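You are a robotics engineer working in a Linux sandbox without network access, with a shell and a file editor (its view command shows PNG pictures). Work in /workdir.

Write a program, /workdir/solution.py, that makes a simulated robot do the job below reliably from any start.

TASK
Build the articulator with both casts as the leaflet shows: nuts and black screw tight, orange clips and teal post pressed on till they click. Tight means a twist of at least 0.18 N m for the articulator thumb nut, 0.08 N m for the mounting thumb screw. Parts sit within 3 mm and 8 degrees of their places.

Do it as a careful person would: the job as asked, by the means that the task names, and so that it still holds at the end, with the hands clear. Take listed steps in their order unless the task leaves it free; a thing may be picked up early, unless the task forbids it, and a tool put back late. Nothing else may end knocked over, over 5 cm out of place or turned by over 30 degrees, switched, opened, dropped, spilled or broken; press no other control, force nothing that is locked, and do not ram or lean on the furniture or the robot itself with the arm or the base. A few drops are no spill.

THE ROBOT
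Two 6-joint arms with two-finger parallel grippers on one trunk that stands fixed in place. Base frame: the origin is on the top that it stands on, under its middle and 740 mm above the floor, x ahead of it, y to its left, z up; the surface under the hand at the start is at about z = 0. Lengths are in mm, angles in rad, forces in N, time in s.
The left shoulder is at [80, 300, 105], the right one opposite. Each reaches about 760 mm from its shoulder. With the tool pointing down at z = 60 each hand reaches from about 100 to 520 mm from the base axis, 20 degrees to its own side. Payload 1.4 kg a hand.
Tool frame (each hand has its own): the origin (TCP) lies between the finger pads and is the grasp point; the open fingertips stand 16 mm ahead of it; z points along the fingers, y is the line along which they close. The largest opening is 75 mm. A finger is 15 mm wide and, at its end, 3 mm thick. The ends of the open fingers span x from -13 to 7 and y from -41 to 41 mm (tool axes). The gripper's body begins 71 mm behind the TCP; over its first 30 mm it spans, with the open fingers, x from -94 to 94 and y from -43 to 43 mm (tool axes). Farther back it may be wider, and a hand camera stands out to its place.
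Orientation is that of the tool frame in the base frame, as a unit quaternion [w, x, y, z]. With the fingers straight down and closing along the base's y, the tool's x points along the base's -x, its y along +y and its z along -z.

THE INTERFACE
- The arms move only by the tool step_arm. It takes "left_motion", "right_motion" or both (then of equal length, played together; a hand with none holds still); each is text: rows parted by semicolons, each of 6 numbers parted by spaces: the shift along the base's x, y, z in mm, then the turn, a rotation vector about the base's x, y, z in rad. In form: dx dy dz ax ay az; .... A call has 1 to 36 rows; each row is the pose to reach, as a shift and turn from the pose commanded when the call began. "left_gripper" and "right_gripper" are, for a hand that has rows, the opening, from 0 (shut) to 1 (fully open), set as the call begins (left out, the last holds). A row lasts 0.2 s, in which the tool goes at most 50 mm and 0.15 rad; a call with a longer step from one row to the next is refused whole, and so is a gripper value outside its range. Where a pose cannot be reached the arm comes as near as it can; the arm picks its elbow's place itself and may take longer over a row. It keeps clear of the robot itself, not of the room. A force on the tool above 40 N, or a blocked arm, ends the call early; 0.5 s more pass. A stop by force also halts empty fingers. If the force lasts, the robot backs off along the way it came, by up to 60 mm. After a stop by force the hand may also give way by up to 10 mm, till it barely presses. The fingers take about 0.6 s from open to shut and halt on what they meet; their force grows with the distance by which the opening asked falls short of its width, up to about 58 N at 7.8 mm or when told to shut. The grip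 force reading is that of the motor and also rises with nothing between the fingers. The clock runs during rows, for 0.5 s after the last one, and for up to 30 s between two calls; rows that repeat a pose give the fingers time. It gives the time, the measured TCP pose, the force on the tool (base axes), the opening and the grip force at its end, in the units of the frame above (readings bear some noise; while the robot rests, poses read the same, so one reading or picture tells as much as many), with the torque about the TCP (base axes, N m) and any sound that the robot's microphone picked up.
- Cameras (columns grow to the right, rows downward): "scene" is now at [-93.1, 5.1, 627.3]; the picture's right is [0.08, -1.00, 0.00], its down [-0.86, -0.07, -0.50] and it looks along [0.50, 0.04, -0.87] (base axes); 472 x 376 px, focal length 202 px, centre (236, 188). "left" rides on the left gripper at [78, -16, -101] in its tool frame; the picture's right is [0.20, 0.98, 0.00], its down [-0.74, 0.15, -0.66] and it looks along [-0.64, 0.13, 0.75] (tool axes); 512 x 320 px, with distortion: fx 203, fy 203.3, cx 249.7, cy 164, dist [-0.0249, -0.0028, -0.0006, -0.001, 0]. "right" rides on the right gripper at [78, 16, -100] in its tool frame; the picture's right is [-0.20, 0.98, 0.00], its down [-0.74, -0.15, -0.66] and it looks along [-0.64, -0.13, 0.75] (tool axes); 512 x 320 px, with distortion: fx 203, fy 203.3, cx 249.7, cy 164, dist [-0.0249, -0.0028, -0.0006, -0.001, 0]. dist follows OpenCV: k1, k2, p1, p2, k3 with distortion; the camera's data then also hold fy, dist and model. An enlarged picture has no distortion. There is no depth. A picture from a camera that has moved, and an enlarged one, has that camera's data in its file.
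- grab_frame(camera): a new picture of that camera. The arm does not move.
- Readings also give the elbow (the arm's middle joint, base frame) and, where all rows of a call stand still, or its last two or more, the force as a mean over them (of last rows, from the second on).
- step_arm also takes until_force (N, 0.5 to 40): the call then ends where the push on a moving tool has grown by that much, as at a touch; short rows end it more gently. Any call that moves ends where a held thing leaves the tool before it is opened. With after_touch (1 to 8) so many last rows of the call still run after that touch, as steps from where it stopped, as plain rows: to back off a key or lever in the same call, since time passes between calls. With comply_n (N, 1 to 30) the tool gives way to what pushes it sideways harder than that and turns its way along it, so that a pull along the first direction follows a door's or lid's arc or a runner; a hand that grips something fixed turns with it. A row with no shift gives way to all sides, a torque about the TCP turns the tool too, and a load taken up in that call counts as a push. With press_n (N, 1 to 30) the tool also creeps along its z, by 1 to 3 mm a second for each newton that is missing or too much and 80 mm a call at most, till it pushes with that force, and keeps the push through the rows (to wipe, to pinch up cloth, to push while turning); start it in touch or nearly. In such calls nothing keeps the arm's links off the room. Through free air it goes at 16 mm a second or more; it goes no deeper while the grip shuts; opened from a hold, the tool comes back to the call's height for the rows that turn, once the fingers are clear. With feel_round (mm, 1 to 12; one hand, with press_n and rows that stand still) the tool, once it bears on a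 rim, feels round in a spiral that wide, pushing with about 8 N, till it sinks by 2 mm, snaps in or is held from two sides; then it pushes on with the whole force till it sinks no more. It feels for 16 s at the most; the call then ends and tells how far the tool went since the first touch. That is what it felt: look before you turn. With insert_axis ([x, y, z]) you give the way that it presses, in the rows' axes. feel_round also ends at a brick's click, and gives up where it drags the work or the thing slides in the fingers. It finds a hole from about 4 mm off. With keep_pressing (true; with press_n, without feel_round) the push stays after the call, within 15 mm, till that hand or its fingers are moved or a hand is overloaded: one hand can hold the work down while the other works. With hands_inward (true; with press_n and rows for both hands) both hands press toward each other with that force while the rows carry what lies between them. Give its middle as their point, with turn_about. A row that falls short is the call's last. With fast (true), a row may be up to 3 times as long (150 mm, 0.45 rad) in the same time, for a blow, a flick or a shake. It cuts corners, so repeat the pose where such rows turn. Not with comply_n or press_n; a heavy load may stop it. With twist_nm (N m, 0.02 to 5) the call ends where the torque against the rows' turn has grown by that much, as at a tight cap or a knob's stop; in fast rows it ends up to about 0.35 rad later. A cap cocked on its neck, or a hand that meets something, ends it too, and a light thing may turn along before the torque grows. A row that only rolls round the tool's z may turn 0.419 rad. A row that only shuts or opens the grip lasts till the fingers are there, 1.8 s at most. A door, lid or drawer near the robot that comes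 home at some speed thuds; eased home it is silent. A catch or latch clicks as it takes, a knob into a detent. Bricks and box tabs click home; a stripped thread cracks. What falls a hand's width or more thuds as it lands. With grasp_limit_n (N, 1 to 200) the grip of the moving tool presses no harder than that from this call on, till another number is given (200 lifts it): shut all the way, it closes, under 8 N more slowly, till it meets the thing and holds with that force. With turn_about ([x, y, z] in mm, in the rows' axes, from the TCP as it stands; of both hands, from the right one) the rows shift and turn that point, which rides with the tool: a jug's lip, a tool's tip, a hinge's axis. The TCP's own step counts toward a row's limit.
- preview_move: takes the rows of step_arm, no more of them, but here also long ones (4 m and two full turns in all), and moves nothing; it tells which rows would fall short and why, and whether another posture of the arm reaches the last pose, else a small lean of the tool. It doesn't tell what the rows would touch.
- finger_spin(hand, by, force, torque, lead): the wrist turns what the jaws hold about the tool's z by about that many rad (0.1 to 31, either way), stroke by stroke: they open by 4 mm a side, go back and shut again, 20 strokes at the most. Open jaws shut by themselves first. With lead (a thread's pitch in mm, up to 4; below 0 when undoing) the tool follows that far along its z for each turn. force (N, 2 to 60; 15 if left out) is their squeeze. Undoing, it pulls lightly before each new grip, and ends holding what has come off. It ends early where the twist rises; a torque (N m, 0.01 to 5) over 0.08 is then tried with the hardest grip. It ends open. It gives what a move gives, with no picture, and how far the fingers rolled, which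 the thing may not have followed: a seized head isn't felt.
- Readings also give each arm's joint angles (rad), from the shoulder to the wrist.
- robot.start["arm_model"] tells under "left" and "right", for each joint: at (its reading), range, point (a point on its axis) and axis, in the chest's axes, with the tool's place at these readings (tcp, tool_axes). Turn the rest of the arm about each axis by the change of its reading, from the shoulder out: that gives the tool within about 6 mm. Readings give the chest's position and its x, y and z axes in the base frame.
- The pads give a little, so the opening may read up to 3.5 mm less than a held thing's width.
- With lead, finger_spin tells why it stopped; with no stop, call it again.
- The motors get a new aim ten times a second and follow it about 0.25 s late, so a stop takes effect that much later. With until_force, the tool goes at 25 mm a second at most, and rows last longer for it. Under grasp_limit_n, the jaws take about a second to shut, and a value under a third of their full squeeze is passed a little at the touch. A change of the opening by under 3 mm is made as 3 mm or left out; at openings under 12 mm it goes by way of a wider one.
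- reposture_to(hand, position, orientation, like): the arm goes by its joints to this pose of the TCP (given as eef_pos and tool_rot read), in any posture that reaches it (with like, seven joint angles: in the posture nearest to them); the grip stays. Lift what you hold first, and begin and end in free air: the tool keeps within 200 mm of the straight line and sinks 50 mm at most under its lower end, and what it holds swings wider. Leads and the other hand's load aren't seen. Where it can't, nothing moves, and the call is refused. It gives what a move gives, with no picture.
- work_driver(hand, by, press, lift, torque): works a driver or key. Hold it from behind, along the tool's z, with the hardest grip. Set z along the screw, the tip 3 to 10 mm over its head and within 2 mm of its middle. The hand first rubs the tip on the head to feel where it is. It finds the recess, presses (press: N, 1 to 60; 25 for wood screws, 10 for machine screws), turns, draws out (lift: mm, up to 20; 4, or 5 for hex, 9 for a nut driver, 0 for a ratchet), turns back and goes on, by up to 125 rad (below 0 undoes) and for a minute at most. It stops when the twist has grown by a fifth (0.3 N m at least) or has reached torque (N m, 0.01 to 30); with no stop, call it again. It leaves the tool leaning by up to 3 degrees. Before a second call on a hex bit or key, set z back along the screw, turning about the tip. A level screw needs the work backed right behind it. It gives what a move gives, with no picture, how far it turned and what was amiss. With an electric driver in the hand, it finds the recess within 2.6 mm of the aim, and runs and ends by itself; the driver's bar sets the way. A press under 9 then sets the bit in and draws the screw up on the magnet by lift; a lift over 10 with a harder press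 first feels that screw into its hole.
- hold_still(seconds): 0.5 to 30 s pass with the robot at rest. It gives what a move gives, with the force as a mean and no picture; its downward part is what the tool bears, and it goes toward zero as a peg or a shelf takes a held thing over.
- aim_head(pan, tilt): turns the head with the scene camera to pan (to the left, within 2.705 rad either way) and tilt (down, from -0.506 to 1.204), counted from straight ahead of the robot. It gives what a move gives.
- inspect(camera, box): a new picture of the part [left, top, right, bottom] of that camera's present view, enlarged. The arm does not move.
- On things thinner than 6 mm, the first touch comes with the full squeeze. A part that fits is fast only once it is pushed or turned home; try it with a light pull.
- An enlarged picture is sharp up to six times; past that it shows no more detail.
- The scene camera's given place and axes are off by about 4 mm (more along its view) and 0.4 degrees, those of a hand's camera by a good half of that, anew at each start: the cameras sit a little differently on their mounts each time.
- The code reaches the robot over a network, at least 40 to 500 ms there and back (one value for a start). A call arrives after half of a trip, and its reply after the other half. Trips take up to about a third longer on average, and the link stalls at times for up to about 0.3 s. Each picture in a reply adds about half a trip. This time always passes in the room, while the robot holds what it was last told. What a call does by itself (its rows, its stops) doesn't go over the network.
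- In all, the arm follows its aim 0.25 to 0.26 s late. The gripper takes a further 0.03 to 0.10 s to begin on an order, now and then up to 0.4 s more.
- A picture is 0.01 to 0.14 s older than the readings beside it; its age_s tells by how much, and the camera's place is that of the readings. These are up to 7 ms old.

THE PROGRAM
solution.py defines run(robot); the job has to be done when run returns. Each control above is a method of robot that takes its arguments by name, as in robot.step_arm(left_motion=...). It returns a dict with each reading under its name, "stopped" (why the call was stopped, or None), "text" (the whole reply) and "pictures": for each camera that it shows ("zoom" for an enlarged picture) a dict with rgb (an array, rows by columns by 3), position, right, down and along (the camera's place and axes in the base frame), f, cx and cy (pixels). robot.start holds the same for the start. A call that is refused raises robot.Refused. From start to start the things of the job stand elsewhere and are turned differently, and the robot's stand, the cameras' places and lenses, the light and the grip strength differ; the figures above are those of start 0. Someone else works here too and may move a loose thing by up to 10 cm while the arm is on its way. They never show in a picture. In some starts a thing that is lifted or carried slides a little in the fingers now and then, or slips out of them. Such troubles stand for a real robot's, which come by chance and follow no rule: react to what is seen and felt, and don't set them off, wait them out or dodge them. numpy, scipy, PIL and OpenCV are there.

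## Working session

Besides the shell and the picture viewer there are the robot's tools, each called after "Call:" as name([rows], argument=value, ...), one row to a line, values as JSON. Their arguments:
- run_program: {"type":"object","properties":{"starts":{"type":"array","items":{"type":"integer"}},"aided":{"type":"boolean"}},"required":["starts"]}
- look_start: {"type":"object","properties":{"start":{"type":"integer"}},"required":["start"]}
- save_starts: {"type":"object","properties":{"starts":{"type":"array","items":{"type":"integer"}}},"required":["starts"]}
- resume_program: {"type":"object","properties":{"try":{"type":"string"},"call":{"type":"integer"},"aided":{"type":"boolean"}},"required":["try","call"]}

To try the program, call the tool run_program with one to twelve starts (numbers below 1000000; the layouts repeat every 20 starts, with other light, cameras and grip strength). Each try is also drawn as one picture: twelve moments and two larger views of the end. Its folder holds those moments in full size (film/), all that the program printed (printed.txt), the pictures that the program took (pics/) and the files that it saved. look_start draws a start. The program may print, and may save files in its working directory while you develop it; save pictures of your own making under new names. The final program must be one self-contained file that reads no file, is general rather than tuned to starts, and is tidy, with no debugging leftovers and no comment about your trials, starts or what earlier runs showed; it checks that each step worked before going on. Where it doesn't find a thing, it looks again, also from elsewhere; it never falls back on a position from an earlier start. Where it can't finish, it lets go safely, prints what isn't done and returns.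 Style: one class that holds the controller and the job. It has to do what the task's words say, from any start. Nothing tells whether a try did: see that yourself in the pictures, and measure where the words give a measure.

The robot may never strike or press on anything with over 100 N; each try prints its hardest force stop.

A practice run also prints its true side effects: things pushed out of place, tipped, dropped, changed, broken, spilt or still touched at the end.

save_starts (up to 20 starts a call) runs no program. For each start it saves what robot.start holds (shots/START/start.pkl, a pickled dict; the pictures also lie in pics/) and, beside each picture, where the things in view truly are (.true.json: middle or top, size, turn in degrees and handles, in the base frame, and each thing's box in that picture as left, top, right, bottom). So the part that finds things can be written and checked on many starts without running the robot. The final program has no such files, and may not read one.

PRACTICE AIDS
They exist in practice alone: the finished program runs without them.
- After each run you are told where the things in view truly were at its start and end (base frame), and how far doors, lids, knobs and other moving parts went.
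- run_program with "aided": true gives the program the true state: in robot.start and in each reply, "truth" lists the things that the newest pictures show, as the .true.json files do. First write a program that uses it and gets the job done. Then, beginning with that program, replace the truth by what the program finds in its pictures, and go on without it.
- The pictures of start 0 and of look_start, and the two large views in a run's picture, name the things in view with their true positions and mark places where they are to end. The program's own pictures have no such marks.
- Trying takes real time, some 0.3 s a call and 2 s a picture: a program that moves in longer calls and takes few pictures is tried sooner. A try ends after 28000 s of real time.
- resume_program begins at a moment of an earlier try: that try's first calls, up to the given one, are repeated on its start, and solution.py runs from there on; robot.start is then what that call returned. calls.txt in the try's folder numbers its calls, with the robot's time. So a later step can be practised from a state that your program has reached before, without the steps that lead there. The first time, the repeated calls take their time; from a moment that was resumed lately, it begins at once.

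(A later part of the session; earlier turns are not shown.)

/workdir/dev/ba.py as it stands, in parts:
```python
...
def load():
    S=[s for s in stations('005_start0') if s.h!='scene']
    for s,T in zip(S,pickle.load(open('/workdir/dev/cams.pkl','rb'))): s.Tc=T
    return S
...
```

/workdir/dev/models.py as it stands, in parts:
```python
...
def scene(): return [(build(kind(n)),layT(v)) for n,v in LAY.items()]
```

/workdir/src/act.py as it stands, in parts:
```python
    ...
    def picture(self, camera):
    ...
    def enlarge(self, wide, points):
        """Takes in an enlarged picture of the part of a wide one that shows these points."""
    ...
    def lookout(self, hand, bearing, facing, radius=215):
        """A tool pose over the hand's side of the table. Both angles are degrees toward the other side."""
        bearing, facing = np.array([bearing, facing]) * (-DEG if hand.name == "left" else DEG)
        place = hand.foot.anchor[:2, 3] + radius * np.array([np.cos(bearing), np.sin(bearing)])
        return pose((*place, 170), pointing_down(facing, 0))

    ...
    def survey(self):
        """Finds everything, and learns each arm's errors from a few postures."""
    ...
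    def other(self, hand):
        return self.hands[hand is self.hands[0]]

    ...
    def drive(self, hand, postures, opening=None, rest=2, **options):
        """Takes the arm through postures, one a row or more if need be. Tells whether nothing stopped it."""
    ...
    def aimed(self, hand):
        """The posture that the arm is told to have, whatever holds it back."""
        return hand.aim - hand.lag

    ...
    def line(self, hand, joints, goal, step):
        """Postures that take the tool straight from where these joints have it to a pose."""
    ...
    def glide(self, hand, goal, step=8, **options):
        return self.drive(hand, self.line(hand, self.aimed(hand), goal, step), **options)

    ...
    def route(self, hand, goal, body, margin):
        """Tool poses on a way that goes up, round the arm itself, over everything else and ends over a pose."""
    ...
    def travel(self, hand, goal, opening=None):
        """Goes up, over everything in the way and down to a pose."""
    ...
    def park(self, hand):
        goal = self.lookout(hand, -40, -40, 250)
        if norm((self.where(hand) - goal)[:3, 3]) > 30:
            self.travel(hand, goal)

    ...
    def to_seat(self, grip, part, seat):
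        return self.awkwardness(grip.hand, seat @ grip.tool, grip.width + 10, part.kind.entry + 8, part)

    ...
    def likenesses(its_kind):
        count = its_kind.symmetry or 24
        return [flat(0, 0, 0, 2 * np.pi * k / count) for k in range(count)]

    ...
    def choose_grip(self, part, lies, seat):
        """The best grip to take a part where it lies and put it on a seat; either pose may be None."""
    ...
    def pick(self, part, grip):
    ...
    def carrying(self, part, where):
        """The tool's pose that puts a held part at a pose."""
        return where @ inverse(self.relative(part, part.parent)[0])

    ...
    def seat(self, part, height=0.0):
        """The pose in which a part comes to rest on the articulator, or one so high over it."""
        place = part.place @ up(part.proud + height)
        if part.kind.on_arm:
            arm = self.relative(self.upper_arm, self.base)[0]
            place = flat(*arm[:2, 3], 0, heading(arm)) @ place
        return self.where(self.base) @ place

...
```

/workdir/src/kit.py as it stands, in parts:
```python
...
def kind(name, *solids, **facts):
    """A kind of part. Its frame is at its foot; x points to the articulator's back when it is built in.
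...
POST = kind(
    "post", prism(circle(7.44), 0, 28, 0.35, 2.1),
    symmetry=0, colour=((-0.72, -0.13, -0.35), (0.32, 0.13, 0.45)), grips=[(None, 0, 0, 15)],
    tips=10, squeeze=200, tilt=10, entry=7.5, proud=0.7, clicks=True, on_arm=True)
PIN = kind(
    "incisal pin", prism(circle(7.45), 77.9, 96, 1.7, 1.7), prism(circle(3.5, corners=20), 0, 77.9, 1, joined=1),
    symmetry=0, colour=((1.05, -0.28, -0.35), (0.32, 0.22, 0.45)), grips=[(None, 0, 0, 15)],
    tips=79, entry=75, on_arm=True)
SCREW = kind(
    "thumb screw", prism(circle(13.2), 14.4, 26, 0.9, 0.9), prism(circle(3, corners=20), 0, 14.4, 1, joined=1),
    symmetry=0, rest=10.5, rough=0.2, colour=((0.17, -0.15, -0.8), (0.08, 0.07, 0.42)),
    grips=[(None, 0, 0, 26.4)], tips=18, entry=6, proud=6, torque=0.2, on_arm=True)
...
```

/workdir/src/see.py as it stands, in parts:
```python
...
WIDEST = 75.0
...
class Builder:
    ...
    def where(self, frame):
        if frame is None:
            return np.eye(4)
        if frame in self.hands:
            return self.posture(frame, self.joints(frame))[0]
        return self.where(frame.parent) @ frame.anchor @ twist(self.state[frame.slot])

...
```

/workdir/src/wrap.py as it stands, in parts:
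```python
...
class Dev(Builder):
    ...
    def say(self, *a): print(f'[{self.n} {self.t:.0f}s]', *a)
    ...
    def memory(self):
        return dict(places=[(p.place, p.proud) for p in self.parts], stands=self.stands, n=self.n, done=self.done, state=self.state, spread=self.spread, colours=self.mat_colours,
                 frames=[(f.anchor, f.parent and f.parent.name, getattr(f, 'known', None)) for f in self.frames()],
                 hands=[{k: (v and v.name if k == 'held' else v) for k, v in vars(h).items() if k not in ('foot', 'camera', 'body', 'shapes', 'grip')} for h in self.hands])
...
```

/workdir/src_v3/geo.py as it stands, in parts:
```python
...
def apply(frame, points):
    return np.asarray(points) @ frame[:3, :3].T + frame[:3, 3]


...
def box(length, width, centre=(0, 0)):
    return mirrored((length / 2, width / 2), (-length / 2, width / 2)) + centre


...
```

```bash
cd /workdir && cat src/wrap.py src/dbg.py dev/make.py dev/snapl.py; ls dev runs | head -120
```

```text
import pickle, base64, zlib, time, traceback
class Dev(Builder):
    def __init__(self, robot):
        self.n = 0; self.log = []; self.t = 0; self.nv = 0
        super().__init__(robot)
    def say(self, *a): print(f'[{self.n} {self.t:.0f}s]', *a)
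    def call(self, control, **kw):
        self.n += 1
        r = super().call(control, **kw)
        self.t = r.get('time', self.t)
        self.log.append((control, kw, {k: v for k, v in r.items() if LOG or k != 'pictures'}))
        odd = {k: v for k, v in r.items() if not k.startswith(('left_', 'right_', 'chest', 'head', 'time', 'text', 'pictures', 'truth')) and v and 'joints allow' not in k}
        if odd: self.say(control, {k: v for k, v in odd.items() if not k.startswith('stopped ')})
        return r
    def take_in(self, view):
        h = view.camera.parent; T0 = self.where(view.camera); kn = [t for t in self.things if t.known]
        held = h.held if h and h.held and h.held.parent is h else None
        if held: H0 = self.relative(held, h)[0]
        before = pickle.dumps(self.memory())
        ok = super().take_in(view)
        lost = [t.name for t in kn if not t.known]
        weak = [k for k, v in view.hits.items() if len(v) >= 40 and v.mean() < 0.55]
        if lost or not ok or weak:
            pickle.dump(dict(pickle.loads(before), view={k: v.name if k == 'camera' else {} if k in ('hits', 'gradients') else np.uint8(v) if k == 'rgb' else v for k, v in vars(view).items() if k != 'image'}), open(f'snap_v{self.n}.pkl', 'wb'))
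        if VERBOSE or lost or not ok or weak:
            self.say('  pic', view.camera.name[0], int(view.focal[0]), '' if ok else 'BAD', fmt(inverse(T0) @ self.where(view.camera)).round(1), sup(view), f'LOST {lost}' if lost else '',
                     f'inhand {fmt(inverse(H0) @ self.relative(held, h)[0]).round(1)}' if held else '')
        if OVERLAY or lost or not ok or weak: cv2.imwrite(f'ov_{self.n:04d}.jpg', overlay(self, view, 1.5)[..., ::-1])
        return ok
    def seek(self, view, thing):
        ok = super().seek(view, thing)
        if ok and (self.done or VERBOSE > 1): self.say('  found', thing.name, fmt(self.where(thing)).round(1))
        return ok
    def choose_grip(self, part, lies, seat):
        t = time.process_time(); g = super().choose_grip(part, lies, seat)
        if g.cost < np.inf:
            T = (seat if lies is None else lies) @ g.tool
            self.say('grip', part.name, g.hand.name, 'yaw', round(heading(T) / DEG % 360 - 180), 'tilt', round(180 - lean(T) / DEG), f'cost {g.cost:.1f} {time.process_time() - t:.1f}s', 'take' * (lies is not None), 'seat' * (seat is not None))
        else: self.say('no grip', part.name, f'{time.process_time() - t:.1f}s')
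        return g
    def changeover(self, part, seat):
        r = super().changeover(part, seat); self.say('changeover', round(r[0], 1), None if r[2] is None else fmt(r[2])); return r
    def grasp(self, part, grip):
        ok = super().grasp(part, grip); hand = grip.hand
        self.say('grasp', ok, hand.width, 'tool miss', self.relative(hand, part)[0][:3, 3] - grip.tool[:3, 3], 'at', fmt(self.where(part)).round(1))
        return ok
    def misfit(self, part):
        r = super().misfit(part); T = self.where(part); place = self.seat(part)
        self.say('  misfit', round(r[0], 2), (T[:3, 3] - place[:3, 3]).round(1), fmt(inverse(place) @ T)[3:].round(1))
        return r
    def press(self, part, hand):
        n = self.n; r = super().press(part, hand); self.say('PRESS', r, [l[2][hand.name + '_wrist_force'][2] for l in self.log[n - self.n:]]); return r
    def withdraw(self): self.snapshot('end'); super().withdraw()
    def straighten(self, *a):
        super().straighten(*a); self.say('arm', fmt(self.relative(self.upper_arm, self.base)[0]))
    def put_aside(self, part, grip): self.say('PUT ASIDE', part.name, grip.hand.width); super().put_aside(part, grip)
    def wiggle(self, *a): self.say('WIGGLE', a[-1]); super().wiggle(*a)
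    def longest_stroke(self, *a):
        h, y = r = super().longest_stroke(*a); self.say('stroke', h.name, round(y[0] / DEG), round(y[-1] / DEG)); return r
    def turn_back(self, part, hand, yaws, opening):
        super().turn_back(part, hand, yaws, opening)
        self.say('  stroke: part z', round(self.relative(part, self.base)[0][2, 3], 1), 'tool off', (self.where(hand) - self.astride(part, 0))[:3, 3].round(1), 'base', fmt(self.where(self.base))[[0, 1, 5]])
    def tighten(self, part, hand, last):
        n = self.n; r = super().tighten(part, hand, last)
        L = [l[2] for l in self.log[n - self.n:] if l[0] == 'step_arm']
        self.say('  TIGHTEN', r, [l[hand.name + '_ft_torque'][2] for l in L], 'J6', round((L[-1][hand.name + '_joint angles'][6] - L[0][hand.name + '_joint angles'][6]) / DEG, 1), 'w', L[0][hand.name + '_gripper_width'], hand.width); return r
    def glide(self, hand, goal, *a, **kw):
        r = super().glide(hand, goal, *a, **kw)
        if hand.held and VERBOSE: self.say('  glide to z', round(goal[2, 3], 1), 'off', (self.where(hand) - goal)[:3, 3], (rotvec(self.where(hand) @ inverse(goal)) / DEG).round(1), 'F', hand.force)
        return r
    def expect(self, thing, relative, *a):
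        self.say('placed', thing.name, fmt(self.relative(thing, self.base)[0]), 'base', fmt(self.where(self.base)))
        super().expect(thing, relative, *a)
    def frames(self): return self.things + [self.head] + [f for h in self.hands for f in (h.foot, h.camera)]
    def refit(self, view, thing, *a):
        ok = super().refit(view, thing, *a); self.say('REFIT', thing.name, ok, sup(view), fmt(self.where(thing))); return ok
    def search(self, thing):
        if not thing.known: self.say('SEARCH', thing.name)
        super().search(thing)
    def snapshot(self, tag): pickle.dump(self.memory(), open(f'snap_{tag}.pkl', 'wb')); self.say('SNAP', tag)
    def memory(self):
        return dict(places=[(p.place, p.proud) for p in self.parts], stands=self.stands, n=self.n, done=self.done, state=self.state, spread=self.spread, colours=self.mat_colours,
                 frames=[(f.anchor, f.parent and f.parent.name, getattr(f, 'known', None)) for f in self.frames()],
                 hands=[{k: (v and v.name if k == 'held' else v) for k, v in vars(h).items() if k not in ('foot', 'camera', 'body', 'shapes', 'grip')} for h in self.hands])
    def restore(self, s):
        by = {f.name: f for f in self.things + self.hands}; self.stands = s.get('stands', [])
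        self.n, self.done, self.state, self.spread, self.mat_colours = s['n'], s['done'], s['state'], s['spread'], s['colours']
        for f, (a, p, k) in zip(self.frames(), s['frames']): f.anchor, f.parent, f.known = a, by.get(p), k
        for p, (a, b) in zip(self.parts, s.get('places', [])): p.place, p.proud = a, b
        for h, d in zip(self.hands, s['hands']):
            vars(h).update(d); h.held = by.get(h.held); h.shapes = {}; h.body = self.gripper(h, h.width)
    def step(self, part):
        self.snapshot(self.done)
        if self.done >= STOP: raise StopIteration
        if not self.done: self.say('unknown', [t.name for t in self.things if not t.known])
        super().step(part)
def run(robot):
    if SNAP:
        real = robot
        class Proxy:
            start = pickle.loads(zlib.decompress(base64.b64decode(START)))
            def __getattr__(self, k): return getattr(real, k)
        robot = Proxy()
    pickle.dump({**robot.start, 'pictures': {c: {k: v for k, v in p.items() if k != 'rgb'} for c, p in robot.start['pictures'].items()}}, open('start.pkl', 'wb'))
    b = Dev(robot)
    if SNAP: b.restore(pickle.loads(zlib.decompress(base64.b64decode(SNAP))))
    t = time.time()
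    try: (EXPERIMENT or Dev.build)(b)
    except StopIteration: pass
    except Exception: print(traceback.format_exc()[-1500:]); b.snapshot('fail')
    print('real clock', time.strftime('%H:%M:%S'))
    print('real time', round(time.time() - t), 'cpu', round(time.process_time()))
    if LOG: pickle.dump(b.log, open('log.pkl', 'wb'))


np.set_printoptions(precision=2, suppress=True, linewidth=220)
def overlay(b, view, sc=2):
    im = cv2.resize(view.rgb.astype(np.uint8), None, fx=sc, fy=sc, interpolation=cv2.INTER_CUBIC)
    for l in b.outlines(view, b.shown(), 5, True):
        for u in (project(view, l.points) + .5) * sc - .5:
            cv2.circle(im, (int(round(u[0] * 8)), int(round(u[1] * 8))), 7, (255, 0, 0), -1, cv2.LINE_AA, 3)
    return im
def tile(ims, cols, out):
    w = max(i.shape[1] for i in ims); h = max(i.shape[0] for i in ims)
    W = np.zeros((h * ((len(ims) + cols - 1) // cols), w * cols, 3), np.uint8)
    for k, i in enumerate(ims): W[k // cols * h:k // cols * h + i.shape[0], k % cols * w:k % cols * w + i.shape[1]] = i
    cv2.imwrite(out, W[..., ::-1])
def fmt(T): return np.r_[T[:3, 3], rotvec(T) / DEG]
def short(n): return n.split()[0][:3] + (n[n.index('(') + 1:-1] if '(' in n else '')
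def sup(view): return ' '.join(f'{short(k)}:{int(100*v)}' for k, v in ((k, v.mean()) for k, v in view.hits.items() if len(v) >= 14))
import os,sys,pickle,zlib,base64,argparse,re
a=argparse.ArgumentParser(); a.add_argument('--snap'); a.add_argument('--stop',type=int,default=99); a.add_argument('-v',type=int,default=0); a.add_argument('--ov',type=int,default=0); a.add_argument('--log',type=int,default=0); a.add_argument('--exp'); a.add_argument('--final',action='store_true'); a=a.parse_args()
R=lambda n:open(f'/workdir/src/{n}.py').read()
src=''.join(map(R,('geo','kit','see','act')))
if a.final: src+=R('end')
else:
    z=lambda o:base64.b64encode(zlib.compress(pickle.dumps(o))).decode(); snap=start=None
    if a.snap:
        run,tag=a.snap.split(':'); import glob; d=glob.glob(f'/workdir/runs/{run}*')[0]; s=pickle.load(open(f'{d}/snap_{tag}.pkl','rb')); snap=z(s); print(d,'call',s['n'])
        st=pickle.load(open(f'/workdir/shots/{d.split("start")[-1]}/start.pkl' if not os.path.exists(d+'/start.pkl') else d+'/start.pkl','rb'))
        for p in st['pictures'].values(): p.pop('rgb',0)
        start=z(st)
    src+=R('dbg')+R('wrap')+f'\nEXPERIMENT=None\nVERBOSE={a.v}\nOVERLAY={a.ov}\nLOG={a.log}\nSTOP={a.stop}\nSNAP={snap!r}\nSTART={start!r}\n'
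    if a.exp: src+=R(a.exp)+'\nEXPERIMENT=experiment\n'
open('/workdir/solution.py','w').write(src); compile(src,'s','exec')
exec(open('/workdir/dev/load.py').read())
SNAP=None;VERBOSE=0;OVERLAY=0
exec(open('/workdir/src/wrap.py').read())
def snap(run,tag):
    d=glob.glob(f'/workdir/runs/{run}*')[0]
    b=Dev(Record(start=pickle.load(open(d+'/start.pkl' if os.path.exists(d+'/start.pkl') else '/workdir/shots/0/start.pkl','rb')))); b.restore(pickle.load(open(f'{d}/snap_{tag}.pkl','rb'))); return b
def snapv(run,tag):
    b=snap(run,tag); d=glob.glob(f'/workdir/runs/{run}*')[0]; v=Record(**pickle.load(open(f'{d}/snap_{tag}.pkl','rb'))['view'])
    v.camera={'scene':b.head,'left':b.hands[0].camera,'right':b.hands[1].camera}[v.camera]; v.rgb=np.float32(v.rgb); v.image=cv2.GaussianBlur(22*np.sqrt(v.rgb+10),(0,0),0.6); return b,v
dev:
armfit.py
armfit2.py
ba.py
ba2.py
base.py
cams.pkl
colours.py
dead.py
det.py
exp1.py
exp2.py
exp3.py
exp4.py
exp5.py
fing.py
fing2.py
fing3.py
finger.pkl
fit.pkl
kin.py
load.py
make.py
mk.py
models.py
mont.py
mount.pkl
off.py
snapl.py
stiff.py
t1.py
t1b.py
t2.py
t3.py
t4.py
t5.py
t6.py
t7.py
view.py
vis.py

runs:
002_start1
003_start0
004_start0
005_start0
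006_start1
007_start1
008_start2
009_start0
010_start0
011_start0
012_start0
013_start0
014_start0
015_start0
016_start0
017_start0
018_start0
019_start0
020_start0
021_start0
022_start0
023_start0
024_start21
024_start22
024_start23
025_start23
026_start23
027_start24
027_start25
027_start26
027_start27
027_start28
027_start29
```

```bash
cd /workdir && for s in 24 25 26 27 28 29; do echo == $s; grep -n -i -E "stopped|PUT ASIDE|SEARCH|found|Giving|Not done|built|no grip" runs/027_start$s/printed.txt | grep -v "twist" | cut -c1-220 | head -20; done; ls runs/027_start29 runs/027_start29/film | head -70
```

```text
== 24
53:[232 538s] step_arm {'stopped': 'stopped in row 11 (left hand): the torque grew by the amount asked; the commanded pose is now the measured one'}
79:[358 845s] step_arm {'stopped': 'stopped in row 17 (left hand): the torque grew by the amount asked; the commanded pose is now the measured one'}
90:[403 907s] step_arm {'stopped': 'stopped in row 7 (right hand): the held thing left the tool; the commanded pose is now the measured one'}
91:[404 912s] PUT ASIDE lower plate (6) 0.0
92:[408 920s] SEARCH lower plate (6)
93:[418 954s]   found lower plate (6) [ 196.8 -142.3    8.     0.     0.  -152.2]
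106:[453 1025s] PUT ASIDE lower plate (6) 54.9
107:[464 1045s]   found lower plate (6) [194.5 -53.1   8.   -0.   -0.  147.8]
129:[526 1147s] no grip lower cast (8) 0.5s
255:[967 1969s] step_arm {'stopped': 'stopped in row 20 (left hand): the torque grew by the amount asked; the commanded pose is now the measured one'}
265:The articulator is built.
== 25
48:[217 550s] step_arm {'stopped': 'stopped in row 18 (left hand): the torque grew by the amount asked; the commanded pose is now the measured one'}
80:[356 905s] step_arm {'stopped': 'stopped in row 30 (left hand): the torque grew by the amount asked; the commanded pose is now the measured one'}
135:[535 1201s] step_arm {'stopped': 'stopped in row 5 (right hand): the held thing left the tool; the commanded pose is now the measured one'}
136:[536 1207s] PUT ASIDE upper plate (11) 0.0
137:[540 1215s] SEARCH upper plate (11)
138:[559 1282s]   found upper plate (11) [ 273.9 -228.5    8.    -0.    -0.     2.5]
158:[616 1380s] no grip clip (13) 0.1s
235:[921 1998s] step_arm {'stopped': 'stopped in row 6 (left hand): the torque grew by the amount asked; the commanded pose is now the measured one'}
245:The articulator is built.
== 26
51:[226 584s] step_arm {'stopped': 'stopped in row 11 (left hand): the torque grew by the amount asked; the commanded pose is now the measured one'}
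80:[359 945s] step_arm {'stopped': 'stopped in row 10 (left hand): the torque grew by the amount asked; the commanded pose is now the measured one'}
106:[451 1087s] no grip lower cast (8) 0.4s
235:[814 1726s] SEARCH incisal pin (16)
241:Giving up: the incisal pin (16) isn't to be found.
243:Not done: incisal pin (16), thumb screw (17).
== 27
60:[224 485s] step_arm {'stopped': 'stopped in row 9 (left hand): the torque grew by the amount asked; the commanded pose is now the measured one'}
91:[366 787s] step_arm {'stopped': 'stopped in row 8 (left hand): the torque grew by the amount asked; the commanded pose is now the measured one'}
123:[440 887s] no grip lower cast (8) 0.4s
157:[550 1056s]   found upper plate (11) [ 310.6 -155.5    8.    -0.     0.     8.4]
252:Giving up: the incisal pin (16) doesn't go into its place.
254:Not done: incisal pin (16), thumb screw (17).
== 28
51:[226 531s] step_arm {'stopped': 'stopped in row 6 (left hand): the torque grew by the amount asked; the commanded pose is now the measured one'}
85:[375 861s] step_arm {'stopped': 'stopped in row 6 (left hand): the torque grew by the amount asked; the commanded pose is now the measured one'}
112:[459 983s] no grip lower cast (8) 0.4s
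113:[459 983s] no grip lower cast (8) 0.4s
116:Giving up: no hand can bring the lower cast (8) to its place.
118:Not done: lower cast (8), wax bite (9), upper cast (10), upper plate (11), upper arm (12), clip (13), clip (14), post (15), incisal pin (16), thumb screw (17).
== 29
62:[254 548s] step_arm {'stopped': 'stopped in row 24 (left hand): the torque grew by the amount asked; the commanded pose is now the measured one'}
89:[395 860s] step_arm {'stopped': 'stopped in row 30 (left hand): the torque grew by the amount asked; the commanded pose is now the measured one'}
117:[484 981s] no grip lower cast (8) 0.4s
204:[761 1395s] step_arm {'stopped': 'stopped in row 22 (left hand): the held thing left the tool; the commanded pose is now the measured one'}
205:[763 1403s] PUT ASIDE incisal pin (16) 0.0
206:[767 1410s] SEARCH incisal pin (16)
208:Giving up: the incisal pin (16) isn't to be found.
210:Not done: incisal pin (16), thumb screw (17).
runs/027_start29:
calls.txt
film
film.png
ov_0499.jpg
ov_0817.jpg
pics
printed.txt
snap_0.pkl
snap_1.pkl
snap_10.pkl
snap_11.pkl
snap_12.pkl
snap_13.pkl
snap_14.pkl
snap_15.pkl
snap_2.pkl
snap_3.pkl
snap_4.pkl
snap_5.pkl
snap_6.pkl
snap_7.pkl
snap_8.pkl
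snap_9.pkl
snap_end.pkl
snap_v499.pkl
snap_v817.pkl
solution.py
start.pkl

runs/027_start29/film:
00_0s.png
01_44s.png
02_96s.png
03_164s.png
04_263s.png
05_417s.png
06_592s.png
07_779s.png
08_961s.png
09_1189s.png
10_1467s.png
11_1600s.png
```

```bash
cd /workdir && for s in 26 27; do echo == $s; sed -n '/SNAP 15/,$p' runs/027_start$s/printed.txt | cut -c1-200 | head -50; done
```

```text
== 26
[716 1541s] SNAP 15
[716 1541s] grip incisal pin (16) left yaw 60 tilt 20 cost 3.8 1.0s take seat
[720 1552s]   pic l 673  [ 0.1  0.  -0.2  0.   0.   0. ] mat:100 hol:35 inc16:94 thu17:83  
[723 1556s]   pic l 579  [ 0.   0.1 -0.2  0.   0.   0. ] mat:100 hol:43 inc16:93 thu17:91 lef:100  
[727 1562s]   pic l 579  [ 0.1  0.  -0.2  0.   0.   0. ] mat:97 hol:42 inc16:91 thu17:89  
[727 1562s] grasp True 14.0 tool miss [-0.52 -0.57 -0.79] at [188.2 465.1   7.7   0.1   0.5   0.8]
[732 1579s]   misfit 7.06 [-6.5 -2.2 77. ] [-0.2 -1.1  0.3]
[735 1583s]   misfit 1.26 [-0.1 -1.2 78.7] [ 0.1 -0.2  0.2]
[738 1587s]   misfit 1.3 [ 0.2 -1.2 78.5] [ 0.3 -0.2  0.1]
[741 1591s]   misfit 1.19 [ 0.2 -1.1 78.7] [-0.  -0.1  0.2]
[742 1595s]   misfit 2.71 [ 0.9 -2.4 67.1] [ 0.4 -0.2  0.2]
[745 1599s]   misfit 3.17 [ 0.6 -3.1 -1.2] [ 0.2 -0.2  0.8]
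[749 1604s]   misfit 3.56 [ 0.7 -3.4 -1.2] [-0.4 -0.5  0.5]
[749 1604s] grip incisal pin (16) left yaw -60 tilt 20 cost 7.4 3.9s take seat
[760 1626s] grasp True 13.8 tool miss [ 0.36 -0.04  1.61] at [ 172.4   89.5   33.6   -0.9    1.4 -136.2]
[764 1635s]   misfit 3.79 [-0.2  3.5 78.6] [-1.4  0.5 -0.2]
[767 1639s]   misfit 1.06 [-0.6  0.8 78.7] [-0.4  0.2  0. ]
[770 1643s]   misfit 1.29 [-0.6  0.9 79. ] [-1.2  0.1  0.5]
[773 1647s]   misfit 1.89 [-1.2  1.3 79.3] [-1.   0.2 -0.5]
[776 1651s]   misfit 2.18 [-1.6  1.3 79.2] [-0.9  0.1 -0.5]
[779 1655s]   misfit 2.02 [-1.2  1.3 79. ] [-1.2  0.3 -0. ]
[781 1661s]   misfit 1.58 [ 0.3 -1.4 71.3] [ 0.9 -0.1  0.1]
[783 1661s]   misfit 2.64 [ 0.8 -2.3 71.7] [ 1.2 -0.1  0.5]
[783 1661s] WIGGLE 1.5
[784 1668s]   misfit 4.87 [ 1.1 -4.4 70.8] [ 1.9 -0.3  0. ]
[787 1672s]   pic l 438  [-0.   0.   0.2 -0.1 -0.  -0. ] mat:100 bri3:95 thu5:58 upp12:64 inc16:30  inhand [-0. -0. -0. -0. -0.  0.]
[790 1677s]   misfit 8.19 [-6.   4.2 86.1] [-4.3 -2.5 -2.4]
[793 1681s]   misfit 0.95 [-0.5  0.8 80. ] [-0.3  0.2 -0.4]
[796 1685s]   misfit 0.5 [-0.1 -0.4 80.4] [ 0.6 -0.1  0. ]
[797 1689s]   misfit 4.28 [ 1.8 -3.7 71.9] [ 1.2  0.1 -0.2]
[799 1689s]   misfit 5.01 [ 1.7 -4.4 72.2] [ 1.5 -0.1  0. ]
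[799 1689s] WIGGLE 1.5
[800 1696s]   misfit 5.88 [ 2.2 -5.2 68. ] [ 1.2  0.2 -0.5]
[803 1700s]   misfit 6.32 [ 2.3 -5.6  1.4] [1.3 0.  0.3]
[807 1705s]   misfit 5.92 [ 2.4 -5.2 -0.3] [-0.9  0.7 -0.1]
[807 1705s] grip incisal pin (16) left yaw -17 tilt 20 cost 6.7 3.7s take seat
[811 1719s]   pic l 710  [-0.2 -0.4  0.3 -0.1  0.   0. ] bas:77 sle2:100 low6:4 pin7:97 low8:89 wax9:87 upp10:100 upp11:78 upp12:90 inc16:28  
[814 1726s] SEARCH incisal pin (16)
[847 1821s]   pic l 410  [ 0.  0.  0.  0. -0.  0.] mat:100 bas:32 bri3:78 thu4:95 lef:100  
[849 1828s]   pic l 203  [ 0.3  0.3 -0.  -0.  -0.1  0. ] mat:96 bas:96 hol:53 sle2:100 bri3:81 thu4:93 upp12:64 cli14:94 thu17:84 lef:100  
[855 1844s]   pic l 203  [ 0.1 -0.1 -0.3  0.1 -0.   0.1] mat:100 hol:47 thu17:77 lef:100  
[856 1844s]   pic l 346  [ 0.1  0.  -0.2  0.  -0.   0. ] mat:100 hol:40 thu17:70 lef:100  
[860 1855s]   pic l 365  [-0.1  0.  -0.   0.   0.  -0. ] mat:100 hol:46 thu17:43 lef:100  
Giving up: the incisal pin (16) isn't to be found.
[886 1921s] SNAP end
Not done: incisal pin (16), thumb screw (17).
real clock 03:40:26
real time 3460 cpu 128
== 27
[708 1259s] SNAP 15
[708 1259s] grip incisal pin (16) left yaw 60 tilt 25 cost 4.1 1.2s take seat
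[719 1276s] grasp True 14.1 tool miss [-0.5  -1.43 -2.33] at [190.  460.9   7.8  -0.6  -0.4   1.2]
[724 1290s]   misfit 3.69 [ 0.1  3.5 76.5] [-0.8  0.3  0.5]
[727 1294s]   misfit 2.12 [ 0.7 -1.8 78.5] [ 0.9 -0.7  0.3]
[730 1296s]   misfit 0.81 [ 0.2 -0.7 78.2] [-0.  -0.3  0.3]
[731 1299s]   misfit 1.95 [ 0.8 -1.7 66.7] [ 0.4  0.  -0. ]
[734 1303s]   misfit 3.27 [ 1.5 -2.8 -1.3] [0.6 0.2 0.6]
[738 1307s]   misfit 4.02 [ 2.  -3.2 -0.9] [1.5 0.3 0.3]
[738 1307s] grip incisal pin (16) left yaw -91 tilt 26 cost 7.3 3.6s take seat
[749 1324s] grasp True 14.1 tool miss [-0.06 -0.39 -0.28] at [ 174.3   82.9   33.6    1.3   -1.4 -132.5]
[753 1331s]   misfit 4.22 [-2.4  3.1 78.5] [-1.4  0.4 -0.2]
[756 1334s]   misfit 2.06 [-0.  -1.9 78.4] [ 0.6 -0.6  0.2]
[759 1337s]   misfit 1.6 [-0.  -1.5 78.8] [ 0.1 -0.3 -0. ]
[762 1340s]   misfit 1.03 [-0.  -1.  78.2] [-0.2 -0.   0.2]
[763 1343s]   misfit 2.37 [ 0.8 -2.2 66.7] [ 0.3 -0.3  0.3]
[766 1347s]   misfit 4.63 [ 1.6 -4.2 -1.6] [ 0.7 -0.4  0.8]
[770 1351s]   misfit 4.63 [ 1.8 -4.  -1.2] [ 1.  -0.9  1.3]
[770 1351s] grip incisal pin (16) left yaw -75 tilt 26 cost 7.7 4.2s take seat
[781 1368s] grasp True 14.1 tool miss [0.56 0.22 0.37] at [ 174.6   84.4   33.7    0.1   -1.6 -118.5]
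[785 1376s]   misfit 4.96 [-1.7  4.2 78.7] [-2.2  1.3 -0.1]
[788 1379s]   misfit 2.29 [-0.7  2.  78.4] [-1.   0.5  0.4]
[791 1382s]   misfit 1.1 [ 0.5 -1.  79.8] [ 0.   0.1 -0.2]
[792 1385s]   misfit 1.4 [-1.3  0.5 66.7] [-0.2 -0.   0.1]
[795 1389s]   misfit 3.59 [ 1.3 -3.2 -1.1] [ 0.8 -0.4 -0.1]
[799 1392s]   misfit 4.07 [ 1.1 -3.6 -0.9] [ 1.1 -1.4 -0.1]
[799 1392s] grip incisal pin (16) left yaw -46 tilt 26 cost 7.8 4.5s take seat
[810 1411s] grasp True 14.1 tool miss [ 0.14 -0.29 -0.07] at [ 175.5   81.4   33.9   -1.2   -4.9 -121.5]
[814 1419s]   misfit 4.75 [-1.5  4.2 78.5] [-1.6 -0.  -1.5]
[817 1422s]   misfit 1.86 [ 0.2  1.7 78.4] [-1.   0.3  0. ]
[820 1425s]   misfit 0.61 [-0.1 -0.6 78.1] [ 0.1 -0.1 -0.2]
[821 1428s]   misfit 0.58 [-0.2  0.5 66.8] [ 0.1 -0.1  0.1]
[824 1432s]   misfit 3.21 [ 1.  -3.  -1.1] [ 0.4 -0.2 -0.4]
[828 1435s]   misfit 3.71 [ 1.2 -3.2 -0.8] [ 1.5 -0.4 -1. ]
[828 1435s] grip incisal pin (16) left yaw -46 tilt 26 cost 7.6 4.2s take seat
[839 1454s] grasp True 14.1 tool miss [ 0.61 -0.3   0.09] at [ 176.    80.2   33.8   -0.1   -5.1 -148.9]
[843 1462s]   misfit 4.65 [-1.2  4.3 78.5] [-1.1 -0.4 -0. ]
[846 1465s]   misfit 0.57 [ 0.5  0.2 79.3] [-0.2 -0.  -0.2]
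[847 1468s]   misfit 0.95 [ 0.1 -0.9 67.1] [0.2 0.1 0.1]
[850 1472s]   misfit 3.3 [ 1.1 -3.  -1.2] [0.3 0.3 0.6]
[854 1475s]   misfit 4.23 [ 1.3 -3.7 -0.9] [1.6 0.3 0.7]
Giving up: the incisal pin (16) doesn't go into its place.
[854 1475s] SNAP end
Not done: incisal pin (16), thumb screw (17).
real clock 03:29:17
real time 2779 cpu 131
```

```bash
cd /workdir && for p in "24 403" "25 535" "29 761"; do set -- $p; echo == $1; grep -E "^ *($(($2-2))|$(($2-1))|$2|$(($2+1)))\b" runs/027_start$1/calls.txt | cut -c1-900; done; head -3 runs/027_start24/calls.txt | cut -c1-300; ls runs/027_start29/pics | tail -5; ls runs/027_start29/pics | wc -l
```

```text
== 24
401 902.8 s inspect
402 904.8 s step_arm
403 907.0 s step_arm
404 912.0 s step_arm
== 25
533 1197.7 s grab_frame
534 1198.2 s inspect
535 1200.6 s step_arm
536 1207.0 s step_arm
== 29
759 1387.7 s inspect
760 1389.8 s step_arm
761 1394.8 s step_arm
762 1396.0 s step_arm
1 1.2 s aim_head
2 1.5 s grab_frame
3 2.1 s grab_frame
903_zoom.png
904_zoom.json
904_zoom.png
905_zoom.json
905_zoom.png
820
```

View /workdir/runs/027_start29/film.png

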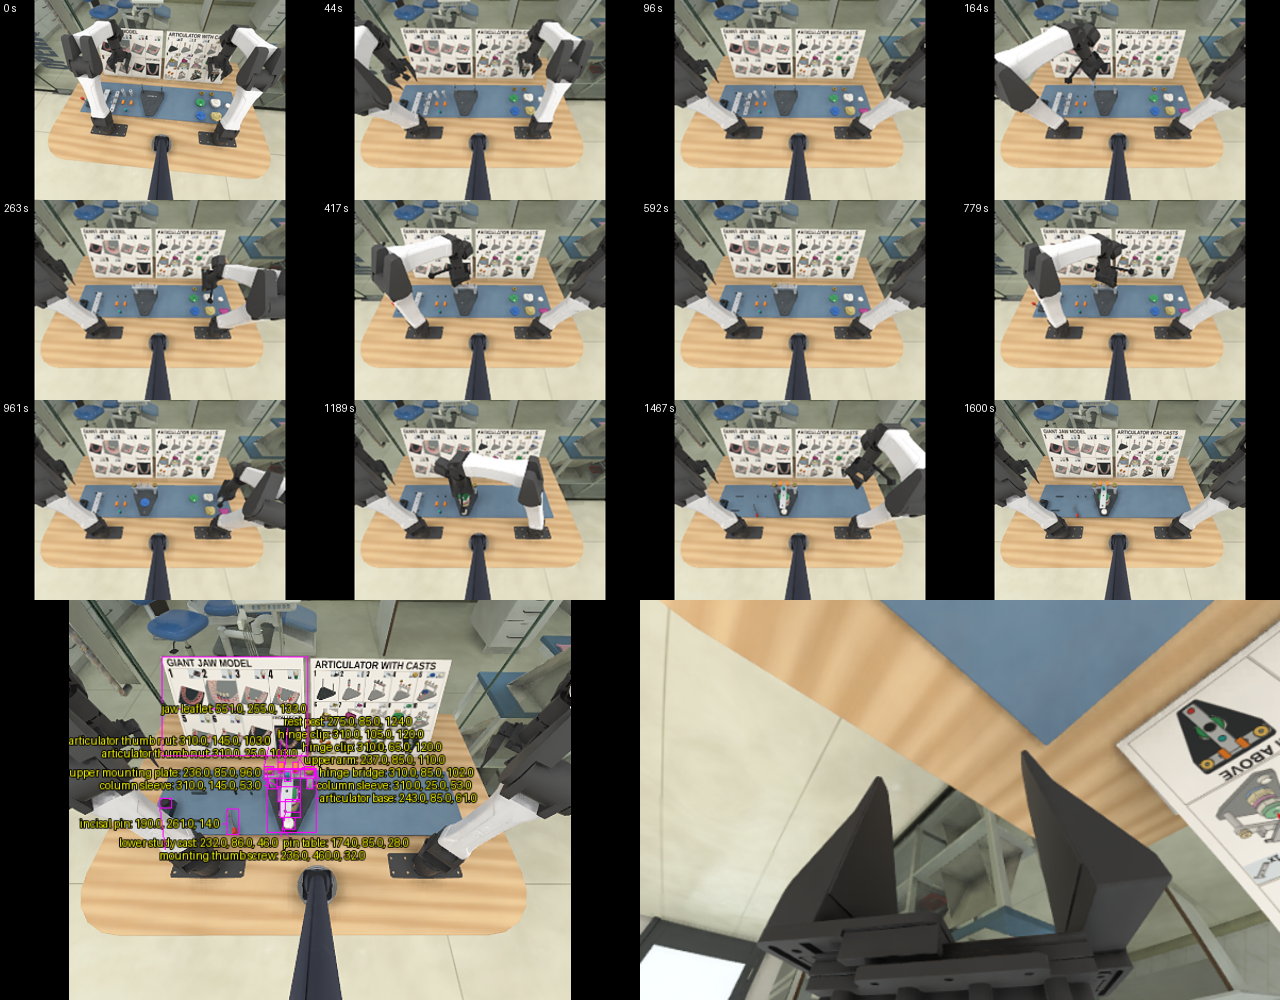

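View /workdir/start0/pics/000_scene.png

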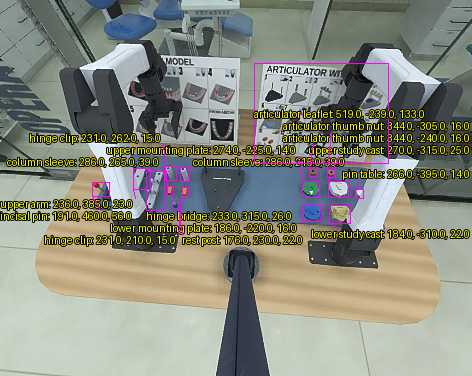

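```bash
cd /workdir && cp -r src src_v4 && cat > src/x_drop.py <<'EOF'

def keep(b, view, tag):
    pickle.dump(dict(b.memory(), view={k: v.name if k == 'camera' else {} if k in ('hits', 'gradients') else np.uint8(v) if k == 'rgb' else v for k, v in vars(view).items() if k != 'image'}, truth=b.log[-1][2].get('truth')), open(f'snap_{tag}{b.n}.pkl', 'wb'))
def experiment(b):
    rng = np.random.default_rng(int(b.robot.start['pictures']['scene']['rgb'].sum()))
    b.survey()
    for k in (POST, PIN, SCREW): k.on_arm = False
    order = list(rng.permutation(17))[:11]
    for i in order:
        part = b.parts[i]
        try:
            if not part.known: continue
            grip = b.choose_grip(part, b.where(part), b.seat(part))
            if grip.cost == np.inf: grip = b.choose_grip(part, b.where(part), None)
            if grip.cost == np.inf or not b.pick(part, grip): continue
            hand = grip.hand
            part.place = part.place @ min(b.likenesses(part.kind), key=lambda t: b.to_seat(grip, part, b.seat(part) @ t))
            st = b.route(hand, b.carrying(part, b.seat(part, part.kind.entry + 4)), hand.body, 12)
            n = int(rng.uniform(0.15, 0.8) * len(st))
            b.glide(hand, st[0], 12, rest=1)
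            postures = [b.aimed(hand)]
            for w in st[1:n + 1]: postures += b.line(hand, postures[-1], w, 35)
            if b.drive(hand, postures):
                at = b.where(part)
                postures = [b.aimed(hand)]
                for w in st[n + 1:n + 3]: postures += b.line(hand, postures[-1], w, 35)
                b.drive(hand, postures[1:], grip.width + 6)
            else: at = b.where(part)
            hand.held = None; part.parent, part.anchor, part.known = None, None, False
            goal = b.where(hand); goal[:2, 3] = at[:2, 3]; goal[2, 3] = max(150, goal[2, 3])
            b.travel(hand, goal, WIDEST)
            wide = b.picture(hand.camera); keep(b, wide, f'd{i}_')
            tr = [(t.get('name'), t.get('middle')) for t in b.log[-1][2].get('truth', []) if part.kind.name.split()[-1] in t.get('name', '')]
            z = b.enlarge(wide, np.c_[box(170, 170, at[:2, 3]), np.full(4, 10)]); keep(b, z, f'z{i}_')
            b.say('DROP', part.name, at[:3, 3].round(), tr)
        except RuntimeError as e: b.say('trouble', e)
    for hand in b.hands:
        b.park(b.other(hand))
        for angles in ((-25, -90), (0, 90), (40, 90), (20, -70)):
            b.travel(hand, b.lookout(hand, *angles), WIDEST)
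            keep(b, b.picture(hand.camera), 's')
    b.park(b.hands[1])
    wide = b.picture(b.head)
    for y in (120, -120, -360, 360):
        keep(b, b.enlarge(wide, apply(b.where(b.mat), np.c_[box(330, 320, (0, y)), np.full(4, 20)])), 'h')
EOF
python3 dev/make.py --exp x_drop; python3 -c "
import json,glob
print(json.dumps(json.load(open(glob.glob('/workdir/shots/0/pics/*scene.true.json')[0])))[:700])"
```

```text
{"time_s": 0.0, "things": [{"name": "column sleeve", "centre": [286.0, 215.0, 39.0], "size": [19.0, 19.0, 62.0], "yaw": -90.0, "tilt": 0, "foot_top_z": [8.0, 70.0], "box": [180, 167, 189, 181]}, {"name": "column sleeve", "centre": [286.0, 265.0, 39.0], "size": [19.0, 19.0, 62.0], "yaw": -90.0, "tilt": 0, "foot_top_z": [8.0, 70.0], "box": [165, 166, 176, 180]}, {"name": "hinge bridge", "centre": [233.0, 315.0, 26.0], "size": [150.0, 24.0, 36.0], "yaw": 0.0, "tilt": 0, "foot_top_z": [8.0, 44.0], "box": [146, 171, 164, 210]}, {"name": "pin table", "centre": [266.0, -395.0, 14.0], "size": [32.0, 32.0, 13.0], "yaw": -90.0, "tilt": 0, "foot_top_z": [8.0, 21.0], "box": [355, 189, 363, 198]}, {"name
```

```bash
cd /workdir && sed -i "s/tr = \[(t.get('name'), t.get('middle')) for t in b.log\[-1\]\[2\].get('truth', \[\]) if/T = b.log[-1][2].get('truth', []); tr = [(t.get('centre'), t.get('tilt')) for t in (T['things'] if isinstance(T, dict) else T) if/" src/x_drop.py && grep -n "tr = " src/x_drop.py && python3 dev/make.py --exp x_drop
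```

```text
33:            T = b.log[-1][2].get('truth', []); tr = [(t.get('centre'), t.get('tilt')) for t in (T['things'] if isinstance(T, dict) else T) if part.kind.name.split()[-1] in t.get('name', '')]
```

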